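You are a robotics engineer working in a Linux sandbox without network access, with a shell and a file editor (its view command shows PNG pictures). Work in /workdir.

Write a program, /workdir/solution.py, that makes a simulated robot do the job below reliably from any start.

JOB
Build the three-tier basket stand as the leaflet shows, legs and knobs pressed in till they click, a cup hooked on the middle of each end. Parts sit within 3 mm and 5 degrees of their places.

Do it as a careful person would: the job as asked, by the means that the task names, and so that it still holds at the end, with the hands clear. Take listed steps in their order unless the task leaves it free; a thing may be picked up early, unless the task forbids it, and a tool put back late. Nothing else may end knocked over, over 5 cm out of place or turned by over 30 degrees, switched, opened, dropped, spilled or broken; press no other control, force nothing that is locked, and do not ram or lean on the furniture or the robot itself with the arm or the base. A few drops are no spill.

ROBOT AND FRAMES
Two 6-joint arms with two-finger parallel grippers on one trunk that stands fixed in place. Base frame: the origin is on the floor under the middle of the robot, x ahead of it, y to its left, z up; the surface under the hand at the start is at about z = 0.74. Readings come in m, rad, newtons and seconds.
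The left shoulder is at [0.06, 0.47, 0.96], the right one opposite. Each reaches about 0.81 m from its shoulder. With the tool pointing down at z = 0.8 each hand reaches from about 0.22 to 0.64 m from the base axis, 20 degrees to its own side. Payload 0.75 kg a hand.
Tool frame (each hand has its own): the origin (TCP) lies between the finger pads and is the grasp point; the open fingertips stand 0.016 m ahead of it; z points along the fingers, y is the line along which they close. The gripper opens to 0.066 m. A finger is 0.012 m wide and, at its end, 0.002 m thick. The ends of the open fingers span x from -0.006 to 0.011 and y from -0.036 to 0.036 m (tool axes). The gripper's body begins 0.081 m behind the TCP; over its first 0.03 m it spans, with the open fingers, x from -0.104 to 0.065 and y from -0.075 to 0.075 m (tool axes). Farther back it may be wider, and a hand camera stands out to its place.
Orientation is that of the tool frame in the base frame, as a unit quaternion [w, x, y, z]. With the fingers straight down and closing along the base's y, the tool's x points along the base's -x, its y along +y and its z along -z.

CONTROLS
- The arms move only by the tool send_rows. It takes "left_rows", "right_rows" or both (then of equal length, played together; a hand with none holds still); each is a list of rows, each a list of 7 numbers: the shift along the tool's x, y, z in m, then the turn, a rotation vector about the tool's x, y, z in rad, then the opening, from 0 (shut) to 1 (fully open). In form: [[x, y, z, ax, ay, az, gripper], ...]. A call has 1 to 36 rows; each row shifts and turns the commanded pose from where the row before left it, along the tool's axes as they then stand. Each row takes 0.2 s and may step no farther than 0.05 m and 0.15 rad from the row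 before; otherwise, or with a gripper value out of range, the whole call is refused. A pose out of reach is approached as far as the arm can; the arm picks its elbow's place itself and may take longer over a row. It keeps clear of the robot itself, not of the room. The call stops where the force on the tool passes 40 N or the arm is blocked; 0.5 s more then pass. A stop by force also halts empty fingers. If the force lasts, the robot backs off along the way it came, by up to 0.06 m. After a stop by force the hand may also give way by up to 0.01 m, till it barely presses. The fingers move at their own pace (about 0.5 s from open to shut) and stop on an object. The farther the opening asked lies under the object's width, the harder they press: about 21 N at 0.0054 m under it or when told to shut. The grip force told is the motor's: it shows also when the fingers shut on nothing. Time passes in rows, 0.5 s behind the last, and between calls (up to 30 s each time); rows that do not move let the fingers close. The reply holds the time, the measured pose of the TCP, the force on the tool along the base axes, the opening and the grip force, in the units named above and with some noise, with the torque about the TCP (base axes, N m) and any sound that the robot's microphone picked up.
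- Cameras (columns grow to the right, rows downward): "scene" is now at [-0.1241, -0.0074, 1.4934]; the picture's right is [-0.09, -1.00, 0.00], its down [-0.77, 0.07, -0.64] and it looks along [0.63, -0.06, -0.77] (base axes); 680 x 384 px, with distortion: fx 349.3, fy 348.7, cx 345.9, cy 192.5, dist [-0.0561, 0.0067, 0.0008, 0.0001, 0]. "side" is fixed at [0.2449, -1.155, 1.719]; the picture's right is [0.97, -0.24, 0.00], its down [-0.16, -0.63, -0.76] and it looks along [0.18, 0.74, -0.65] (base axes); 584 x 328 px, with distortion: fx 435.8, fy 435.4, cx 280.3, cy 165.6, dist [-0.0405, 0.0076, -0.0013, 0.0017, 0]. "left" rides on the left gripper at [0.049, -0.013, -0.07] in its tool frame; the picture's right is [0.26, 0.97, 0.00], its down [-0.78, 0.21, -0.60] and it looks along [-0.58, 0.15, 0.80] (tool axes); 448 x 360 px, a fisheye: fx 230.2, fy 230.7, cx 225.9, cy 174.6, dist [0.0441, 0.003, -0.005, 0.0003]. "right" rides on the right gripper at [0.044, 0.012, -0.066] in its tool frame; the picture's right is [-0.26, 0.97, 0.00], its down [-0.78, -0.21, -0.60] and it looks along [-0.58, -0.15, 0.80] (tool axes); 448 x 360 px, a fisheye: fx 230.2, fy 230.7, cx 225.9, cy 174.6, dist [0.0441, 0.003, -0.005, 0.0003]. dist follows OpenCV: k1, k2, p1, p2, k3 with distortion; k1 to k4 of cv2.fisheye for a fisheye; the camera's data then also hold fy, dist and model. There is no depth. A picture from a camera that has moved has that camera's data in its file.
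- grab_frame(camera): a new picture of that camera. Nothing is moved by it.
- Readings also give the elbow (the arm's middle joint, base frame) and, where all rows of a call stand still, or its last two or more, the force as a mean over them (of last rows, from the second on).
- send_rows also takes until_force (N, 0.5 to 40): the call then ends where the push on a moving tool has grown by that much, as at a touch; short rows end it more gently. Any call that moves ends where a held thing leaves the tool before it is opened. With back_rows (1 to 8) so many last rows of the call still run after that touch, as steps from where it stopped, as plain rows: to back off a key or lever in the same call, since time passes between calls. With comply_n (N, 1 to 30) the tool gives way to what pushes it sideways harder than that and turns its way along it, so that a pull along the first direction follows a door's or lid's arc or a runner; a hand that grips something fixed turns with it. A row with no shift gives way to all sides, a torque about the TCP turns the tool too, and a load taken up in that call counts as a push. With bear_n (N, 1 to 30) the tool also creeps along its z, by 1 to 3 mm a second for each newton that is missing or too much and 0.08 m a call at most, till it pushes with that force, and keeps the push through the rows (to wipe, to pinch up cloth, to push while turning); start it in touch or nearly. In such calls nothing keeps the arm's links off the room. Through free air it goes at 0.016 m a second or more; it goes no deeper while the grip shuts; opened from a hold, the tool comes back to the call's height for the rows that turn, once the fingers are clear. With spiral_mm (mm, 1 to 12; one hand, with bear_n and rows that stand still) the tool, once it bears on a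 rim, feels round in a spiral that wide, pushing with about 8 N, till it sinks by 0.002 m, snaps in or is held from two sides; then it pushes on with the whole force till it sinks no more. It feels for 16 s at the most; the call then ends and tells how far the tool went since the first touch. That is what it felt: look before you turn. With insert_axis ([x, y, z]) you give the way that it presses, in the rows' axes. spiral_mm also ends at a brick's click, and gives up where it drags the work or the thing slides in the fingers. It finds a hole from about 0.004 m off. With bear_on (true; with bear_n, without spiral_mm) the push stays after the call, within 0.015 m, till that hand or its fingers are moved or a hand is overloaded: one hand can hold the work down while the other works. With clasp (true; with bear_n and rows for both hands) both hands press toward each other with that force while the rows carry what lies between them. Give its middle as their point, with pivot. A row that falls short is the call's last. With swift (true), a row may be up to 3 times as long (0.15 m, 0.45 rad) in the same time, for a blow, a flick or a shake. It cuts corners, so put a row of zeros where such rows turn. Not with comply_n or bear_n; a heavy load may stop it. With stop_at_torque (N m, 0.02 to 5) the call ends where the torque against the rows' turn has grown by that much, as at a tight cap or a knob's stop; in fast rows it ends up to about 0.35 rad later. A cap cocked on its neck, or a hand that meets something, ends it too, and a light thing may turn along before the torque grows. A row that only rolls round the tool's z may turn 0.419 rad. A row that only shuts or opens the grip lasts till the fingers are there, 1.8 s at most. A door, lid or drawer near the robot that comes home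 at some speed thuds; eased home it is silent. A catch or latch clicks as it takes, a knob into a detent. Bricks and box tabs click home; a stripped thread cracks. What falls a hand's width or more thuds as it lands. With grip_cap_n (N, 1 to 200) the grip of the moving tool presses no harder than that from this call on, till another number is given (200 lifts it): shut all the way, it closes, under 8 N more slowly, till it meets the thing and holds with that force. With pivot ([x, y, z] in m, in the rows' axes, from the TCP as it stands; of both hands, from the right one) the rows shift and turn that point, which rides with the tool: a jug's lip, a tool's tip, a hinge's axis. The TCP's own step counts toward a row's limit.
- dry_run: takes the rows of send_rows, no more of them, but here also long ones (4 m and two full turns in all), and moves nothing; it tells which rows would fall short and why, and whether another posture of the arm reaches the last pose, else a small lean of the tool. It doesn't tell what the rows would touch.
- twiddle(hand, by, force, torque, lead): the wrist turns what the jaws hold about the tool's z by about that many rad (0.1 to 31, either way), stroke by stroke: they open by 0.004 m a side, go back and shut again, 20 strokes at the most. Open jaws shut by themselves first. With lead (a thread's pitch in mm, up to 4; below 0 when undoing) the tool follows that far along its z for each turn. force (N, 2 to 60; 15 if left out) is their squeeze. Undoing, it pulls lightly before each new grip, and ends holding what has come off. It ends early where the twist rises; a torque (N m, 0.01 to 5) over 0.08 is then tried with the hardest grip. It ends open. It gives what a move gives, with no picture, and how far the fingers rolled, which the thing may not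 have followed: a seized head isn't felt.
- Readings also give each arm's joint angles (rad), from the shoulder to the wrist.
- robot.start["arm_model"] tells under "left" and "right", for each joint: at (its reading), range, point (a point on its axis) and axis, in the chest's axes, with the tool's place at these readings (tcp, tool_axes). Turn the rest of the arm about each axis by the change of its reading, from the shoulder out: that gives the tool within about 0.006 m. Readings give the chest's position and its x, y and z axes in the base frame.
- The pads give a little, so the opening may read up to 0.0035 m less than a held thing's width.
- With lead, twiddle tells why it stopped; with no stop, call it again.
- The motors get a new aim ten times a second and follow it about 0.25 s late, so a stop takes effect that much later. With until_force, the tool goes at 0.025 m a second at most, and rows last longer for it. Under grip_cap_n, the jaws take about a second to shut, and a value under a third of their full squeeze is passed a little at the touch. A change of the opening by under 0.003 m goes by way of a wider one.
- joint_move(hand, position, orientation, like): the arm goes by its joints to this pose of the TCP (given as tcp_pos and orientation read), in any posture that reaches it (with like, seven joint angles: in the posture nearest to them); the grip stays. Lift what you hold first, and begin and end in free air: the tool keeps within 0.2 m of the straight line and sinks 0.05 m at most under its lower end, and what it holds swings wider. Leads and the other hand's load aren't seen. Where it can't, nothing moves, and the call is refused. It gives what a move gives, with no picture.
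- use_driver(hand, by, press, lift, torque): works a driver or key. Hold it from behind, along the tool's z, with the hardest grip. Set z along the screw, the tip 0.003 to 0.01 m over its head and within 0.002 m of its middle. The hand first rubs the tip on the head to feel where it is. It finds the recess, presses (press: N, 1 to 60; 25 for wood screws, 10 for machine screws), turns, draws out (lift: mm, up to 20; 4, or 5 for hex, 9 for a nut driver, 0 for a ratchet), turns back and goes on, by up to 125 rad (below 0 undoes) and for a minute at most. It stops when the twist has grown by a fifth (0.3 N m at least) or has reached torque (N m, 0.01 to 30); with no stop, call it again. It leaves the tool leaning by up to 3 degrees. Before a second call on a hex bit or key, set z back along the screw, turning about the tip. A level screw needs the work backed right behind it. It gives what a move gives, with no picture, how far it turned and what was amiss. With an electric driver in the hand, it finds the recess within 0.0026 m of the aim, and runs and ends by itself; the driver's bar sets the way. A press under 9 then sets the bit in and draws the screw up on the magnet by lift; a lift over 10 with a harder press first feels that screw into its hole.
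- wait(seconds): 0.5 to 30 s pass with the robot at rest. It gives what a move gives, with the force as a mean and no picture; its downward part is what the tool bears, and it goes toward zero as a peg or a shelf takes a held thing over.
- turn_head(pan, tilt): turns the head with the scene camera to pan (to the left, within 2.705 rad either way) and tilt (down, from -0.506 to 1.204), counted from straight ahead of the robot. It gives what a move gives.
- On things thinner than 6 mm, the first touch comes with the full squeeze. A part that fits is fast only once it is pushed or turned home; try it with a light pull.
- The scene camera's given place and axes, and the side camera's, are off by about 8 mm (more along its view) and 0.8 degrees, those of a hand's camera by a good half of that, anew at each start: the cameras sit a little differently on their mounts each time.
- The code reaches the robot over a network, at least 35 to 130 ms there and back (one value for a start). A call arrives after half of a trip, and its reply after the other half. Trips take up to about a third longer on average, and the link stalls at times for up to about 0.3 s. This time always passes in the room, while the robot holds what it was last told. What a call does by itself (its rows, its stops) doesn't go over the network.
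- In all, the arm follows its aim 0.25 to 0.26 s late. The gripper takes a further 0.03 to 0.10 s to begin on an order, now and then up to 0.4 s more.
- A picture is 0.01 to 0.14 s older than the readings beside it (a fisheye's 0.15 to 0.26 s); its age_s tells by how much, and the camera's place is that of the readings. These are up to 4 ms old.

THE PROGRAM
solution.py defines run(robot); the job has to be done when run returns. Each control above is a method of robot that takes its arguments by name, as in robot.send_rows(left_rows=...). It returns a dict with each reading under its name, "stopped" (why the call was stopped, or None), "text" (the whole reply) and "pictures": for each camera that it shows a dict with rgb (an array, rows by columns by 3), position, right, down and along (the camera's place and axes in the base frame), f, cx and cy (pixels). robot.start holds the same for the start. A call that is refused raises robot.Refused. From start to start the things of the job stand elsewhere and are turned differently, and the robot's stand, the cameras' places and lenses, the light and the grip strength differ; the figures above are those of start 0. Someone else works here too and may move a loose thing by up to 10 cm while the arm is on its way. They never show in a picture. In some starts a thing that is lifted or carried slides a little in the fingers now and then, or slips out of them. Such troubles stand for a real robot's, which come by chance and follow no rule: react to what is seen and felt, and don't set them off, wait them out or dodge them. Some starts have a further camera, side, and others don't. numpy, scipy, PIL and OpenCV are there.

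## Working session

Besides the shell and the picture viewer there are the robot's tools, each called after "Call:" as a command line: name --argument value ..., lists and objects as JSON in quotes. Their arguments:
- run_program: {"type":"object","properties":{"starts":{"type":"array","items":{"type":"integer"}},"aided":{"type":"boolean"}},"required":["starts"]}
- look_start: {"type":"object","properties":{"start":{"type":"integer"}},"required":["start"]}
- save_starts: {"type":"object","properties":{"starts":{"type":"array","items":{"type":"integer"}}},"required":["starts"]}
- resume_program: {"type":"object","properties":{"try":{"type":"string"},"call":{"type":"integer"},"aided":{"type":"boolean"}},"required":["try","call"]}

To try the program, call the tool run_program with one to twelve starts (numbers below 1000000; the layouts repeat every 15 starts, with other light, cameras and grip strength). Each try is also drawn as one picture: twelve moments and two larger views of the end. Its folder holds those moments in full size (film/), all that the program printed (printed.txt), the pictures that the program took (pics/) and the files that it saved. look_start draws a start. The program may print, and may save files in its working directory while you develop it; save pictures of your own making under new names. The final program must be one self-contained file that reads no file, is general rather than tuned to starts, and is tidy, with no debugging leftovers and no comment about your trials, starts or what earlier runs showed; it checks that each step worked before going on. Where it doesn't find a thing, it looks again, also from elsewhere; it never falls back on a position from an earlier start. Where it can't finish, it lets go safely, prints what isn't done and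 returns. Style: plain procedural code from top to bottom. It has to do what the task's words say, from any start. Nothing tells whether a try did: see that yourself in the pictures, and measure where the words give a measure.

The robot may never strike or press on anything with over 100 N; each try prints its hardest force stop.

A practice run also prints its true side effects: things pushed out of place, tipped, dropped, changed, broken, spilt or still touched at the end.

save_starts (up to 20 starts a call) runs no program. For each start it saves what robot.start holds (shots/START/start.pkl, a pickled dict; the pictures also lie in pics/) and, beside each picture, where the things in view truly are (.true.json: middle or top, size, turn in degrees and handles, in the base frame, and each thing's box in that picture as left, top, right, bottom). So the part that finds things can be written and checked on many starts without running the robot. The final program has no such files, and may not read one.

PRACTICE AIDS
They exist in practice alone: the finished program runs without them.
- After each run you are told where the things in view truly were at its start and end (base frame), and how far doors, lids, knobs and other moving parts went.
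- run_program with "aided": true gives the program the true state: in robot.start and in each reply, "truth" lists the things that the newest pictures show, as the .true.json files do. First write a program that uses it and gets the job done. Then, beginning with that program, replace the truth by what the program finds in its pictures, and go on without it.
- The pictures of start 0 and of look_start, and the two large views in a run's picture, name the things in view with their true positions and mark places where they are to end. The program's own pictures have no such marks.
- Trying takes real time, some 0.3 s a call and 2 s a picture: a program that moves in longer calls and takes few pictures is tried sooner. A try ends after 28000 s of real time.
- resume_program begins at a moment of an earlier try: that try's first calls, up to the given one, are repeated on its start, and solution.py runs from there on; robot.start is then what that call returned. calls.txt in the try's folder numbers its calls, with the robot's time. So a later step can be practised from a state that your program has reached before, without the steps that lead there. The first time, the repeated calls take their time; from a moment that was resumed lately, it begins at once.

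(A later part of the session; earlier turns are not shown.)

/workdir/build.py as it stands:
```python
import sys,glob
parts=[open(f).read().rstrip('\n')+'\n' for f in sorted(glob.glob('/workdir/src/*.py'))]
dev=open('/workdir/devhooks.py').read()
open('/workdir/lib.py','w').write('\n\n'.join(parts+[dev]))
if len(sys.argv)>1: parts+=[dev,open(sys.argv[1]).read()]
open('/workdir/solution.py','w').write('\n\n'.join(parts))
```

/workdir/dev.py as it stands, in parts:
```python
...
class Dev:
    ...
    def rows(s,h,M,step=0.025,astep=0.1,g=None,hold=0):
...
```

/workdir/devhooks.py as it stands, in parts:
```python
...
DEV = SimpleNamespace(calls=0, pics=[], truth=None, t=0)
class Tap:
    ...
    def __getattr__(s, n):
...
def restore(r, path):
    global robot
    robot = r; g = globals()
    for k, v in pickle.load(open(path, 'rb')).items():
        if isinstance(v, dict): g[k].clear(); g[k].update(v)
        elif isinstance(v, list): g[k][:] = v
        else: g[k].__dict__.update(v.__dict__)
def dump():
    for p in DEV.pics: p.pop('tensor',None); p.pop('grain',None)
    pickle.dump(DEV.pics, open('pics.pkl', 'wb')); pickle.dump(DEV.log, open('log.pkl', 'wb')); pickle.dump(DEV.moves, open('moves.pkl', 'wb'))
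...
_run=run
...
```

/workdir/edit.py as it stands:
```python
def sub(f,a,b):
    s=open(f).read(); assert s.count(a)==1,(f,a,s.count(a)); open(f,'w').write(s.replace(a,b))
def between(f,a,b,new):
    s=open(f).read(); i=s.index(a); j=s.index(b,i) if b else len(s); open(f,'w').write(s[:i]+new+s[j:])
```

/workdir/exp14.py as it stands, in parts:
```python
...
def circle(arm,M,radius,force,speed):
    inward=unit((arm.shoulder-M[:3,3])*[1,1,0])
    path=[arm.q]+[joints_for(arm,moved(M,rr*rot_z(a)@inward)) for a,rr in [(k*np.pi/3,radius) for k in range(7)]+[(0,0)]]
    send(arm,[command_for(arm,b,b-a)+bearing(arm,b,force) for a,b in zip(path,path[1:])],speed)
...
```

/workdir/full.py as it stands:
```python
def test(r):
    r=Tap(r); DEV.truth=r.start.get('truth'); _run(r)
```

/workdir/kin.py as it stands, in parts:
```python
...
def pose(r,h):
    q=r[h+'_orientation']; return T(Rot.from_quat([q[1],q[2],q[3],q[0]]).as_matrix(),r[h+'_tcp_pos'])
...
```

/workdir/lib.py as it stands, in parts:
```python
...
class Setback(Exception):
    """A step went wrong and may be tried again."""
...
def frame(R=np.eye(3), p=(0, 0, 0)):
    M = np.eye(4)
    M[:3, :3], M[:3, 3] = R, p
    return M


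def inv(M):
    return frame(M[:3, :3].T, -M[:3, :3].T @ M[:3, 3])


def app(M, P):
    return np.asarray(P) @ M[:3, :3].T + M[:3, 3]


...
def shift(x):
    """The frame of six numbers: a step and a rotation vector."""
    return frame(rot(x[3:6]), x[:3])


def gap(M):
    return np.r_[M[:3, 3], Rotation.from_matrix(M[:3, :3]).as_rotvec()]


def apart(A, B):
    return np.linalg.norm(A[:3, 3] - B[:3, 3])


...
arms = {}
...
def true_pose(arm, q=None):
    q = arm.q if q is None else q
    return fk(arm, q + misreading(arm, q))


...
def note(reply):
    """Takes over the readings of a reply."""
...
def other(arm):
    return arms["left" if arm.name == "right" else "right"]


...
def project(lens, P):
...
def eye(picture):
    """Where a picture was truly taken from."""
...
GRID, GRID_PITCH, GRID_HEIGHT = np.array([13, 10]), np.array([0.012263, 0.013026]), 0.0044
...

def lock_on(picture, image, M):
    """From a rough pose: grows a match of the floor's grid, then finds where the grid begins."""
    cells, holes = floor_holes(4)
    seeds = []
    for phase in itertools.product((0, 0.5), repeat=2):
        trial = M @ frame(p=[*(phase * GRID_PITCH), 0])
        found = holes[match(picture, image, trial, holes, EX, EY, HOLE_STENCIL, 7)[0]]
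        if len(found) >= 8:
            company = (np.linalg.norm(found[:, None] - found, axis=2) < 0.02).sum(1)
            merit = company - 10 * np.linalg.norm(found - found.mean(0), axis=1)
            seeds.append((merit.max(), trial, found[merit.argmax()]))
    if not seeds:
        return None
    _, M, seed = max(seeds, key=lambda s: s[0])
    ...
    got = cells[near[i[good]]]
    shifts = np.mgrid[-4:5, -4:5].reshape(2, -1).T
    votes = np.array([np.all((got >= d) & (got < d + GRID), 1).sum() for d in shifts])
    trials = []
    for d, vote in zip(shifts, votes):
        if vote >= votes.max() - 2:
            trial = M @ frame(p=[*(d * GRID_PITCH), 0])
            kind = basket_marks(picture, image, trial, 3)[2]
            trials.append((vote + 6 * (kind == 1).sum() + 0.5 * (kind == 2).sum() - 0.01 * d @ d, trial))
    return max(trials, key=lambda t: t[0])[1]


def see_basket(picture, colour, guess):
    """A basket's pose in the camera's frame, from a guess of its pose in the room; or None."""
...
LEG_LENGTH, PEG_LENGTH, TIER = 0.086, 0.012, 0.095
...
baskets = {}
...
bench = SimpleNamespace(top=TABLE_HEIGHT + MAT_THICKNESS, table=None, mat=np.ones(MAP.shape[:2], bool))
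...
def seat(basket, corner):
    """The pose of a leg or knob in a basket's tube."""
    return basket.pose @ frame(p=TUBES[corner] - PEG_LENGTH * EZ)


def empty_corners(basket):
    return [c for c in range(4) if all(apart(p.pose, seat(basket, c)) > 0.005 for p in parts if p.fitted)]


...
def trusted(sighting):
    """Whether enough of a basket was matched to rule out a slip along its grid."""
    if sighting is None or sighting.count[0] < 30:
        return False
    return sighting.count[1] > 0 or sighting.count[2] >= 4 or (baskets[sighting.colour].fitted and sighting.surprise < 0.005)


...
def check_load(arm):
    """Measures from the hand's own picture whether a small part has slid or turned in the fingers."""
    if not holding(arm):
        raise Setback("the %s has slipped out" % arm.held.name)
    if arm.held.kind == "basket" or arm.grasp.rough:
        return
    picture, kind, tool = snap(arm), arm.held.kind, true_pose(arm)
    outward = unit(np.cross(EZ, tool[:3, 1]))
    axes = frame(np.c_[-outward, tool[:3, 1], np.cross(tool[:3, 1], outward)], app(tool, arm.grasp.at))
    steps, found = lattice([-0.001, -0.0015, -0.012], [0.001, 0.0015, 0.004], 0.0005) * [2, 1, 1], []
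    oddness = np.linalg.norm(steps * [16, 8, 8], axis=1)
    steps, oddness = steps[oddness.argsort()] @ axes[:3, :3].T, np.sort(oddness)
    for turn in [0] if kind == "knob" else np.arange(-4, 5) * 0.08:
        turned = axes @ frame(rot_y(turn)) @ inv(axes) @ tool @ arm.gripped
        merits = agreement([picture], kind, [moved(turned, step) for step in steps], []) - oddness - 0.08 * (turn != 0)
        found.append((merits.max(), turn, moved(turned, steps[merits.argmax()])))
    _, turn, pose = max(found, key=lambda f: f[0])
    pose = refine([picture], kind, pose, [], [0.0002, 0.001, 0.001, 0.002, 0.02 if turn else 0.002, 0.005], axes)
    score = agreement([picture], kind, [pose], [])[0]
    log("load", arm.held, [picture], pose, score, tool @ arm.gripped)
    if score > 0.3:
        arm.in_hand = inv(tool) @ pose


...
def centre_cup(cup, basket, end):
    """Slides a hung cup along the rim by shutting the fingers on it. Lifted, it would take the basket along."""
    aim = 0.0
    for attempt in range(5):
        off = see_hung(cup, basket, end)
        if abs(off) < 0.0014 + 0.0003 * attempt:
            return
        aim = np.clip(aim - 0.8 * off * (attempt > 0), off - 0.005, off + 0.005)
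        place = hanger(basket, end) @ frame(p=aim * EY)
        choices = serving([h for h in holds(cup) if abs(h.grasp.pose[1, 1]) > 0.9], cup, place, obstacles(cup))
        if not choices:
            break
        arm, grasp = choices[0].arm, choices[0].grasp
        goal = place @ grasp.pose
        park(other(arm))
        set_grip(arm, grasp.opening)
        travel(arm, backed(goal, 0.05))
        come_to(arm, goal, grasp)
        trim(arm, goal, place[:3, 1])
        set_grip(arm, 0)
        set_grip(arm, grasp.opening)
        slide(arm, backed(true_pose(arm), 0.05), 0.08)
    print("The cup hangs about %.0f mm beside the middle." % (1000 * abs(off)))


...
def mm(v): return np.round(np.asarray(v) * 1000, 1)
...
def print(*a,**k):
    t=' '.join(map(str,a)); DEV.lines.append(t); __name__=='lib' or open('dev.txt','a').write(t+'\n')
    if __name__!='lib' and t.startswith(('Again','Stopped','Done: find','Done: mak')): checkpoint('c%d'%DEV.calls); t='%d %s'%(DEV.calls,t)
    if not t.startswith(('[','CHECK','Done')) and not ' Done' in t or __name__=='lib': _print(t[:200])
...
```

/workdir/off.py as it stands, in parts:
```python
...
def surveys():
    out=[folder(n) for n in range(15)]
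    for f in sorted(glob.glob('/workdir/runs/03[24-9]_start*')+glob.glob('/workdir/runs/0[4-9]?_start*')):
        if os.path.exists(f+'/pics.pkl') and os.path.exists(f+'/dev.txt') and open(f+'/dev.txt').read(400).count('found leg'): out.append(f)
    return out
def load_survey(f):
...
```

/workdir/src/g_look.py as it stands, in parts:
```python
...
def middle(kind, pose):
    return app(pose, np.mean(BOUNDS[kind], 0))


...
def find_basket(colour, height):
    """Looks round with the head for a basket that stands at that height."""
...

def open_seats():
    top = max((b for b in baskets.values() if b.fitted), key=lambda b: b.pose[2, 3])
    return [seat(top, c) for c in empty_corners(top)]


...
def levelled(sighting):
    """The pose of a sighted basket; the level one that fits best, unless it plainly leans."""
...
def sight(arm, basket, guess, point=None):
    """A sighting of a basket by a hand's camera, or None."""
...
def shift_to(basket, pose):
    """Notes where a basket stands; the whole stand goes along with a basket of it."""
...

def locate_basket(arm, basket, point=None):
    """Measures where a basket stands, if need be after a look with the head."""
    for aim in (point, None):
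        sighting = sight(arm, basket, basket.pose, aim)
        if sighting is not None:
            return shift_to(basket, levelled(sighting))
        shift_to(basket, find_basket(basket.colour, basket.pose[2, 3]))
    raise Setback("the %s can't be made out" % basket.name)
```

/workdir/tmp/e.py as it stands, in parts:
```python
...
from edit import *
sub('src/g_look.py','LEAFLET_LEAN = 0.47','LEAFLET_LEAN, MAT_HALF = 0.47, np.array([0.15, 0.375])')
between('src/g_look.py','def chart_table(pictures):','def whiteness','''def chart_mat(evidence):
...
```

```bash
cd /workdir; grep '] load' runs/03[24]_start*/dev.txt | sed 's/[][]/ /g; s/runs.//; s/.dev.txt//' | awk '{d=sqrt($6*$6+$7*$7+$8*$8); if(d>2.5||$10>20||$10<-20) print}' | sed 's/  */ /g' | head -60; echo; grep '] held' runs/03[24]_start*/dev.txt | grep -v None | sed 's/[][,]/ /g; s/runs.//; s/.dev.txt//' | awk '{d=sqrt($4*$4+$5*$5+$6*$6); r=sqrt($7*$7+$8*$8+$9*$9); if(d>4||r>35) print}' | sed 's/  */ /g'; grep -h 'HEARD' runs/03[24]_start*/dev.txt | sed 's/.*HEARD//' | cut -c1-90| sort | uniq -c
```

```text
032_start15: 479 load knob 0.46 0.8 -0.4 -3.4 -0. 0.1 0. true 3.7 -0.4 -0.2 tilt 1/0
032_start15: 483 load knob 0.54 0.2 -1. -2.5 -0.2 0.2 0.1 true 1.9 -0.2 1.6 tilt 1/0
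032_start18: 106 load leg 0.62 1.5 0.2 -1.3 2.3 76.8 -2.6 true -1.6 2.5 -2. tilt 1/4
032_start18: 138 load leg 0.61 2.4 0.1 -2.6 -0.5 87.3 0.9 true -2.5 1.1 -1.4 tilt 2/4
032_start18: 142 load leg 0.64 2.7 0.5 -3.3 -0.1 81.3 0.1 true -1.2 0.9 -1.7 tilt 3/0
032_start18: 528 load cup 0.82 -3.4 0.3 1.2 -0. -70.4 -1.6 true -1. 0.6 -1. tilt 2/4
032_start19: 175 load leg 0.68 2.2 -0.1 -1.2 2.9 1.4 -1.2 true -3.5 -5. -3.2 tilt 2/0
032_start19: 552 load cup 0.79 0.3 0.6 -3.6 0.4 2.1 -3.3 true -2.1 -1.7 -3.7 tilt 0/0
032_start19: 558 load cup 0.77 0.7 1.3 -3.4 3.5 3.9 2.2 true -4.9 -0.6 -1.9 tilt 1/0
032_start19: 727 load cup 0.51 8.1 0.5 -7.2 -0.2 329.6 -0.2 true -0.7 -0.3 -13.3 tilt 10/18
032_start19: 845 load cup 0.83 2.4 0.3 1.5 -1.9 -55.2 -2.4 true -0.9 -0. -3.5 tilt 2/3
032_start20: 239 load leg 0.66 -0.7 -0.3 2.7 -0.8 1.7 0.4 true -0.9 -10.2 1.3 tilt 1/0
032_start20: 296 load leg 0.70 0.5 -0.1 2.8 1.6 1.8 -0.6 true -2.3 -8.1 -1.3 tilt 1/0
032_start20: 471 load knob 0.45 -1.1 -0.4 2.3 -0.1 0.1 0.1 true -1.1 -6.6 0.7 tilt 1/0
032_start20: 497 load cup 0.71 -1.1 0.2 2.3 0.6 -0.1 2.1 true -1.6 -9.2 4.9 tilt 2/0
032_start22: 237 load leg 0.56 1.2 -0.4 -2.2 2.1 -0.5 -1.7 true 1. 1.8 -1.4 tilt 2/0
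032_start23: 478 load knob 0.62 -1.2 0.7 -2.2 0. -0.1 -0.1 true -8.4 -1.4 -2.1 tilt 0/0
032_start24: 665 load cup 0.82 -9.8 -0.6 7.5 -1.7 -296.3 3.1 true -0.7 7.1 2.3 tilt 0/2
032_start24: 671 load cup 0.78 -10.8 0.1 6.6 -2.1 -296.2 4.4 true -3.9 5.1 -0.3 tilt 3/0
032_start25: 504 load cup 0.78 -4.6 -0.8 1.7 -5.7 -69.7 -7.6 true -9. -1.3 -2.5 tilt 0/1
032_start25: 506 load cup 0.71 -3.6 -1. 1.1 -1.4 -49.4 -3.7 true -7.9 -2.6 -2.1 tilt 2/1
034_start29: 470 load knob 0.51 0.1 0.1 -2.5 0.1 0.1 -0.1 true -3. -0.7 -1.9 tilt 1/0
034_start30: 638 load cup 0.76 0.3 1.4 -2.5 -1.6 2.1 -3.6 true 1.2 -0.4 -0.9 tilt 0/0
034_start30: 640 load cup 0.78 0.5 0.9 -2.5 -2.5 3. -3.8 true 1.3 -0.1 -1. tilt 2/2
034_start33: 105 load leg 0.69 -1. -0.4 4. -0.4 0.4 0.3 true -1.7 -0.4 -0.3 tilt 1/0
034_start33: 109 load leg 0.73 -0.3 -0.1 3.7 -2.2 -0.8 0.8 true -2.2 0.6 -0.9 tilt 1/0
034_start33: 166 load leg 0.73 1.7 -0.2 -1.9 2.5 1.8 -0.9 true -1.3 0.9 -2.7 tilt 1/0
034_start33: 373 load leg 0.72 3. -0.4 -0.1 2.5 76.7 -2.4 true -2.2 -0.2 -1. tilt 2/4
034_start33: 557 load cup 0.77 -3.5 0.7 3.3 -0.3 -76.3 -2.4 true -1.9 -1.4 0.8 tilt 0/1
034_start33: 559 load cup 0.72 -1.5 0.7 1.9 -0.6 0.1 -2.1 true -1.8 -0.3 -0.7 tilt 2/4
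034_start34: 302 load leg 0.68 1.9 0.8 2.4 0.7 1.5 -0.8 true -4.6 -2.8 -1.4 tilt 1/0
034_start34: 531 load cup 0.76 0.5 1.1 -3.1 1.4 2. -0.8 true -3.9 -0.8 -3.9 tilt 0/0
034_start34: 533 load cup 0.78 0.4 1.2 -3.1 0.7 1.8 -0.4 true -5.1 -1. -2. tilt 1/1
034_start36: 417 load knob 0.37 -0.9 0.3 2.4 0. 0.2 -0. true -3.7 4. 0.3 tilt 0/0
034_start38: 533 load cup 0.82 -3.5 0.3 -1.1 -0.3 -74. -0.1 true -12.3 -2.7 -2.4 tilt 0/2
034_start38: 535 load cup 0.78 -3.6 0.2 -1.9 0.2 -85.3 -2. true -9.7 -4. -1.9 tilt 4/1

032_start18: 384 held -2.1 13.2 -0.6 3.9 23.2 10.3 56 0 1 
032_start19: 207 held 3.1 -1.8 -2.3 -11.7 16.1 4.8 52 0 5 
032_start19: 218 held -10.2 0.1 2.9 4.6 18.2 -8.6 43 0 5 
032_start19: 353 held -2.4 -1.7 1.1 3.9 45.3 4.4 59 0 0 
032_start20: 204 held -0.1 -0.5 -0.1 33.6 16.8 9.9 73 1 11 
032_start20: 355 held -3.4 3.7 0.3 -19.6 -7.5 -8.7 100 2 12 
032_start20: 355 held -3.3 2.5 0.6 -8.3 -10.2 -4.1 30 0 0 
032_start21: 208 held -0.6 -13.3 -0.6 1.4 -12.2 -1.9 37 0 0 
032_start22: 208 held -1.4 -14.3 -0.1 -12.9 -4.6 -10.3 35 0 0 
032_start24: 422 held -1.1 -1.2 -4.3 5.2 -13.1 0.2 43 0 2 
032_start26: 206 held -14.2 -4.6 -27.2 114.5 102.2 -36.5 23 0 0 
032_start26: 366 held -2.6 -0.2 -1. 7.4 35.7 9. 67 0 0 
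034_start27: 208 held -13.5 -6.8 -26.3 103.7 102.2 -34.9 24 0 0 
034_start31: 211 held -11.5 -5. -21. 108.7 88.8 -30.2 27 0 0 
034_start31: 358 held -1. 14.1 -1. 2.4 15.2 2.4 61 0 2 
034_start33: 248 held -0. 0.8 20.8 9.3 -8.9 -2.3 110 1 4 
034_start34: 222 held -10.9 -2. 1.3 -0.1 15.3 5.4 43 0 4 
034_start35: 349 held -6.9 3.4 0.6 -18.4 -5.2 -6.4 102 1 15 
034_start35: 349 held -3.8 15. 0.7 -12.1 -29.7 -5.7 26 0 0 
034_start36: 354 held -1. -1.1 -3.5 9.1 68.3 -8. 56 2 9 
034_start37: 207 held -0.7 -13.8 -0.9 -3.7 15.9 -5. 30 0 0 
034_start37: 358 held 0.4 -13.3 3.1 -16. 26. 6.1 25 0 0 
      2  None STOPPED stopped (left hand): the force on the tool passed its limit at 40 N (the rea
      1  None STOPPED stopped in row 4 (left hand): the arm was blocked (hand on the robot's body)
      1  None STOPPED stopped in row 5 (left hand): the force on the tool passed its limit at 46 N
      1  None STOPPED stopped in row 6 (left hand): the force on the tool passed its limit at 49 N
      1  None STOPPED stopped in row 7 (left hand): the force on the tool passed its limit at 60 N
      1  None STOPPED stopped in row 8 (left hand): the force on the tool passed its limit at 43 N
    257  snap STOPPED None
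      1  thud STOPPED None
      1  thud STOPPED stopped in row 12 (left hand): the held thing left the tool; the commanded p
      1  thud, thud, thud STOPPED None
```

```bash
cd /workdir; sed -n '/^\[2[0-3][0-9]\]/p' runs/034_start34/dev.txt | grep -v 'advance\|lineup' | cut -c1-150 | head -30; echo;  sed -n '/^\[2[0-3][0-9]\]/p' runs/032_start19/dev.txt | grep -v 'advance\|lineup' | cut -c1-150 | head -30; sed -n '/^\[6[5-7][0-9]\]/p' runs/032_start24/dev.txt | grep -v 'advance\|lineup' | cut -c1-150
```

```text
[203] grip 2.1 [-1.1 -0.2  0.4]
[208] held [ 2.4 -2.4 -1.5 -1.7 26.9 -1.6] [39, 0, 5]
[208] held [  1.2   0.7   2.1  -1.  -16.2  -1. ] [64, 0, 0]
[215] stir [-3.7  0.9 -2.5] F[-3. -0.  2.]
[218] stir [-5.   2.1 -4.5] F[-3.  0.  0.]
[222] held [-10.9  -2.    1.3  -0.1  15.3   5.4] [43, 0, 4]
[228] held [-3.3  0.3 -1.2  2.6 -2.1 -2.3] [111, 1, 15]
[228] done yellow basket
[228] plan leg at [517.4  83.6 755. ] left cost 1.35 tilt 0.8
[232] relocate leg 0.62 [ 0.8  0.5 -0.8  0.   0.  -0. ]

[200] grip 2.2 [-1.4 -0.5  0.1]
[207] held [  3.1  -1.8  -2.3 -11.7  16.1   4.8] [52, 0, 5]
[207] held [  0.9   1.1   1.8   9.9 -11.6   0.8] [62, 0, 0]
[213] stir [-2.4  0.1 -3.6] F[-2.  1.  0.]
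[218] held [-10.2   0.1   2.9   4.6  18.2  -8.6] [43, 0, 5]
[224] held [ -3.3   1.3  -0.3   6.4  -0.9 -10.6] [112, 1, 16]
[224] done yellow basket
[224] plan leg at [516.4  84.5 755.1] left cost 1.36 tilt 0.8
[228] relocate leg 0.62 [ 1.   0.4 -1.2  0.  -0.   0. ]
[236] grip 14.6 [-0.1 -0.8 -0.3]
[238] load leg 0.57 [ 0.5  0.7  0.1  1.1  0.7 -1.2] true [-2.5 -5.  -3.4] tilt 1/0
[651] hung 2 0.73 [ -0.8  -0.1   0.3  -0.9 -20.   -1. ] true [-114.1   -1.     7. ]
[651] done cup
[651] plan cup at [ 635.8 -568.7  744.4] right cost 1.34 tilt 0.4
[654] relocate cup 0.52 [ -2.4   7.7  -0.6   0.3  -4.1 -38.9]
[663] grip 49.1 [-0.8  1.6 -3.6]
[665] load cup 0.82 [  -9.8   -0.6    7.5   -1.7 -296.3    3.1] true [-0.7  7.1  2.3] tilt 0/2
[671] load cup 0.78 [ -10.8    0.1    6.6   -2.1 -296.2    4.4] true [-3.9  5.1 -0.3] tilt 3/0
[675] enter [ 0.4  0.7 17.8] F[-5.8 -1.4 -1.7] set()
[678] enter [0.2 1.  7.3] F[0.7 0.8 1.7] set()
```

```bash
cd /workdir; cp lib.py tmp/lib_old.py; python3 - <<'E'
from edit import *
sub('src/c_vision.py','''def lock_on(picture, image, M):''','''def lock_on(picture, image, guess):''')
sub('src/c_vision.py','''        trial = M @ frame(p=[*(phase * GRID_PITCH), 0])''','''        trial = guess @ frame(p=[*(phase * GRID_PITCH), 0])''')
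sub('src/c_vision.py','''            trials.append((vote + 6 * (kind == 1).sum() + 0.5 * (kind == 2).sum() - 0.01 * d @ d, trial))''','''            doubt = 4 * np.tanh((apart(trial, guess) / 0.012) ** 2)
            trials.append((vote + 6 * (kind == 1).sum() + 0.5 * (kind == 2).sum() - doubt, trial))''')
sub('src/h_job.py','- oddness - 0.08 * (turn != 0)','- oddness - 0.11 * (turn != 0)')
sub('src/h_job.py','0.0014 + 0.0003 * attempt','0.0012 + 0.0003 * attempt')
E
python3 build.py full.py; cat > t8.py <<'E'
import sys
from off import *
old={}; exec(open('tmp/lib_old.py').read().split('def lock_on')[1].split('def see_basket')[0].join(['def lock_on','']),lib.__dict__,old); new=lib.lock_on
rng=np.random.default_rng(0); T={}
for f in surveys()[int(sys.argv[1])::6]:
    pics=load_survey(f); baskets['pink'].fitted=False
    if '/03' in f and 'ck_c' not in open(f+'/dev.txt').read(0): pass
    for p in pics:
        for b in baskets.values():
            if np.linalg.norm(eye(p)[:3,3]-b.pose[:3,3])<.42:
                q=dict(p); im=p['rgb'].copy(); c=project(p,app(inv(eye(p)),app(b.pose,[rng.choice([-.09,.09]),rng.uniform(-.05,.05),0]))); cv2.circle(im,tuple(int(v) for v in c),int(rng.uniform(20,60)),(20,20,20),-1); q['rgb']=im
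                for err in(.003,.012):
                    g=b.pose@shift(rng.normal(size=6)*[err,err,err/4,.01,.01,err*3])
                    for n,fn in(('old',old['lock_on']),('new',new)):
                        lib.lock_on=fn; s=see_basket(q,b.colour,g)
                        k='none' if s is None else ('T' if trusted(s) else 'u')+('ok' if apart(eye(p)@s.pose,b.pose)<.006 else 'BAD')
                        T.setdefault((err,n),{}); T[err,n][k]=T[err,n].get(k,0)+1
                        if k=='TBAD': print(err,n,s.count,mm(gap(inv(b.pose)@eye(p)@s.pose)),mm(s.surprise))
for k in T: print(k,sorted(T[k].items()))
E
(python3 t8.py 0 > tmp/s1.txt 2>&1 & python3 t8.py 3 > tmp/s2.txt 2>&1; wait; cat tmp/s1.txt tmp/s2.txt)
```

```text
0.003 old [34, 0, 4] [  6.3   1.2   5.9  -4.4 -27.2   6. ] 6.8
0.003 new [34, 0, 4] [  6.3   1.2   5.9  -4.4 -27.2   6. ] 6.8
0.012 old [34, 0, 4] [  6.3   1.2   5.9  -4.3 -27.2   6. ] 25.7
0.003 old [43, 0, 9] [12.2  0.2 -0.1  4.6  3.7 -2.3] 9.1
0.012 old [43, 0, 9] [12.2  0.2 -0.1  4.6  3.7 -2.3] 4.2
0.012 new [43, 0, 9] [12.2  0.2 -0.1  4.6  3.7 -2.3] 4.2
(0.003, 'old') [('TBAD', 2), ('Tok', 201), ('none', 124), ('uBAD', 9), ('uok', 26)]
(0.003, 'new') [('TBAD', 1), ('Tok', 202), ('none', 124), ('uBAD', 6), ('uok', 29)]
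(0.012, 'old') [('TBAD', 2), ('Tok', 201), ('none', 123), ('uBAD', 9), ('uok', 27)]
(0.012, 'new') [('TBAD', 1), ('Tok', 200), ('none', 123), ('uBAD', 13), ('uok', 25)]
(0.003, 'old') [('Tok', 157), ('none', 107), ('uBAD', 8), ('uok', 33)]
(0.003, 'new') [('Tok', 157), ('none', 107), ('uBAD', 7), ('uok', 34)]
(0.012, 'old') [('Tok', 157), ('none', 109), ('uBAD', 12), ('uok', 27)]
(0.012, 'new') [('Tok', 156), ('none', 110), ('uBAD', 14), ('uok', 25)]
```

```bash
cd /workdir; python3 - <<'E'
from edit import *
between('src/g_look.py','def locate_basket(',None,'''def locate_basket(arm, basket, point=None):
    """Measures where a basket stands, if need be after a look with the head."""
    sighting = sight(arm, basket, basket.pose, point)
    heights = [basket.pose[2, 3]] if basket.fitted else [bench.top, top_basket().pose[2, 3] + TIER + 0.007, bench.top + 0.04]
    for height in heights:
        if sighting is None:
            shift_to(basket, find_basket(basket.colour, height))
            sighting = sight(arm, basket, basket.pose)
    if sighting is None:
        raise Setback("the %s can't be made out" % basket.name)
    shift_to(basket, levelled(sighting))
''')
sub('src/g_look.py','''def open_seats():
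    top = max((b for b in baskets.values() if b.fitted), key=lambda b: b.pose[2, 3])
    return [seat(top, c) for c in empty_corners(top)]
''','''def top_basket():
    return max((b for b in baskets.values() if b.fitted), key=lambda b: b.pose[2, 3])


def open_seats():
    return [seat(top_basket(), c) for c in empty_corners(top_basket())]
''')
sub('devhooks.py','''        else: g[k].__dict__.update(v.__dict__)
''','''        else: g[k].__dict__.update(v.__dict__)
    for a in arms.values(): a.__dict__.setdefault('grey',np.ones(3))
''')
E
cat > drop.py <<'E'
class Dropper(Tap):
    def __init__(s,r,rate): Tap.__init__(s,r); s.rng=np.random.default_rng(int(abs(r.start['left_tcp_pos'][0])*1e4)); s.plan={}; s.rate=rate
    def send_rows(s,**k):
        (key,rows),=k.items(); arm=arms[key[:-5]]; f=Tap.__getattr__(s,'send_rows')
        if arm.held is not None and rows[0][6]==0 and any(rows[0][:6]) and 'snap' not in heard and other(arm).held is None:
            n=s.plan.setdefault(id(arm.held),int(s.rng.integers(2,40)) if s.rng.random()<s.rate[arm.held.kind] else 10**6)
            s.plan[id(arm.held)]=n-len(rows)
            if n<len(rows):
                s.plan[id(arm.held)]=10**6; wide=min(1,(arm.opening+.014)/.066)
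                r=f(**{key:rows[:n]+[[0]*6+[wide]]*3+[[0]*6+[0]]*3}); note(r)
                print('DROP',arm.held.name,'at',mm(middle(arm.held.kind,true_pose(arm)@arm.in_hand)).round(),'call',DEV.calls,'opening %.1f'%(1000*arm.opening))
                return dict(r,stopped='test drop')
        return f(**k)
def test(r):
    r=Dropper(r,dict(leg=.25,knob=.25,cup=.5,basket=.25)); DEV.truth=r.start.get('truth'); _run(r)
E
python3 build.py drop.py;  mkdir -p old/v035; cp -r src devhooks.py old/v035/
```

```text
(no output)
```

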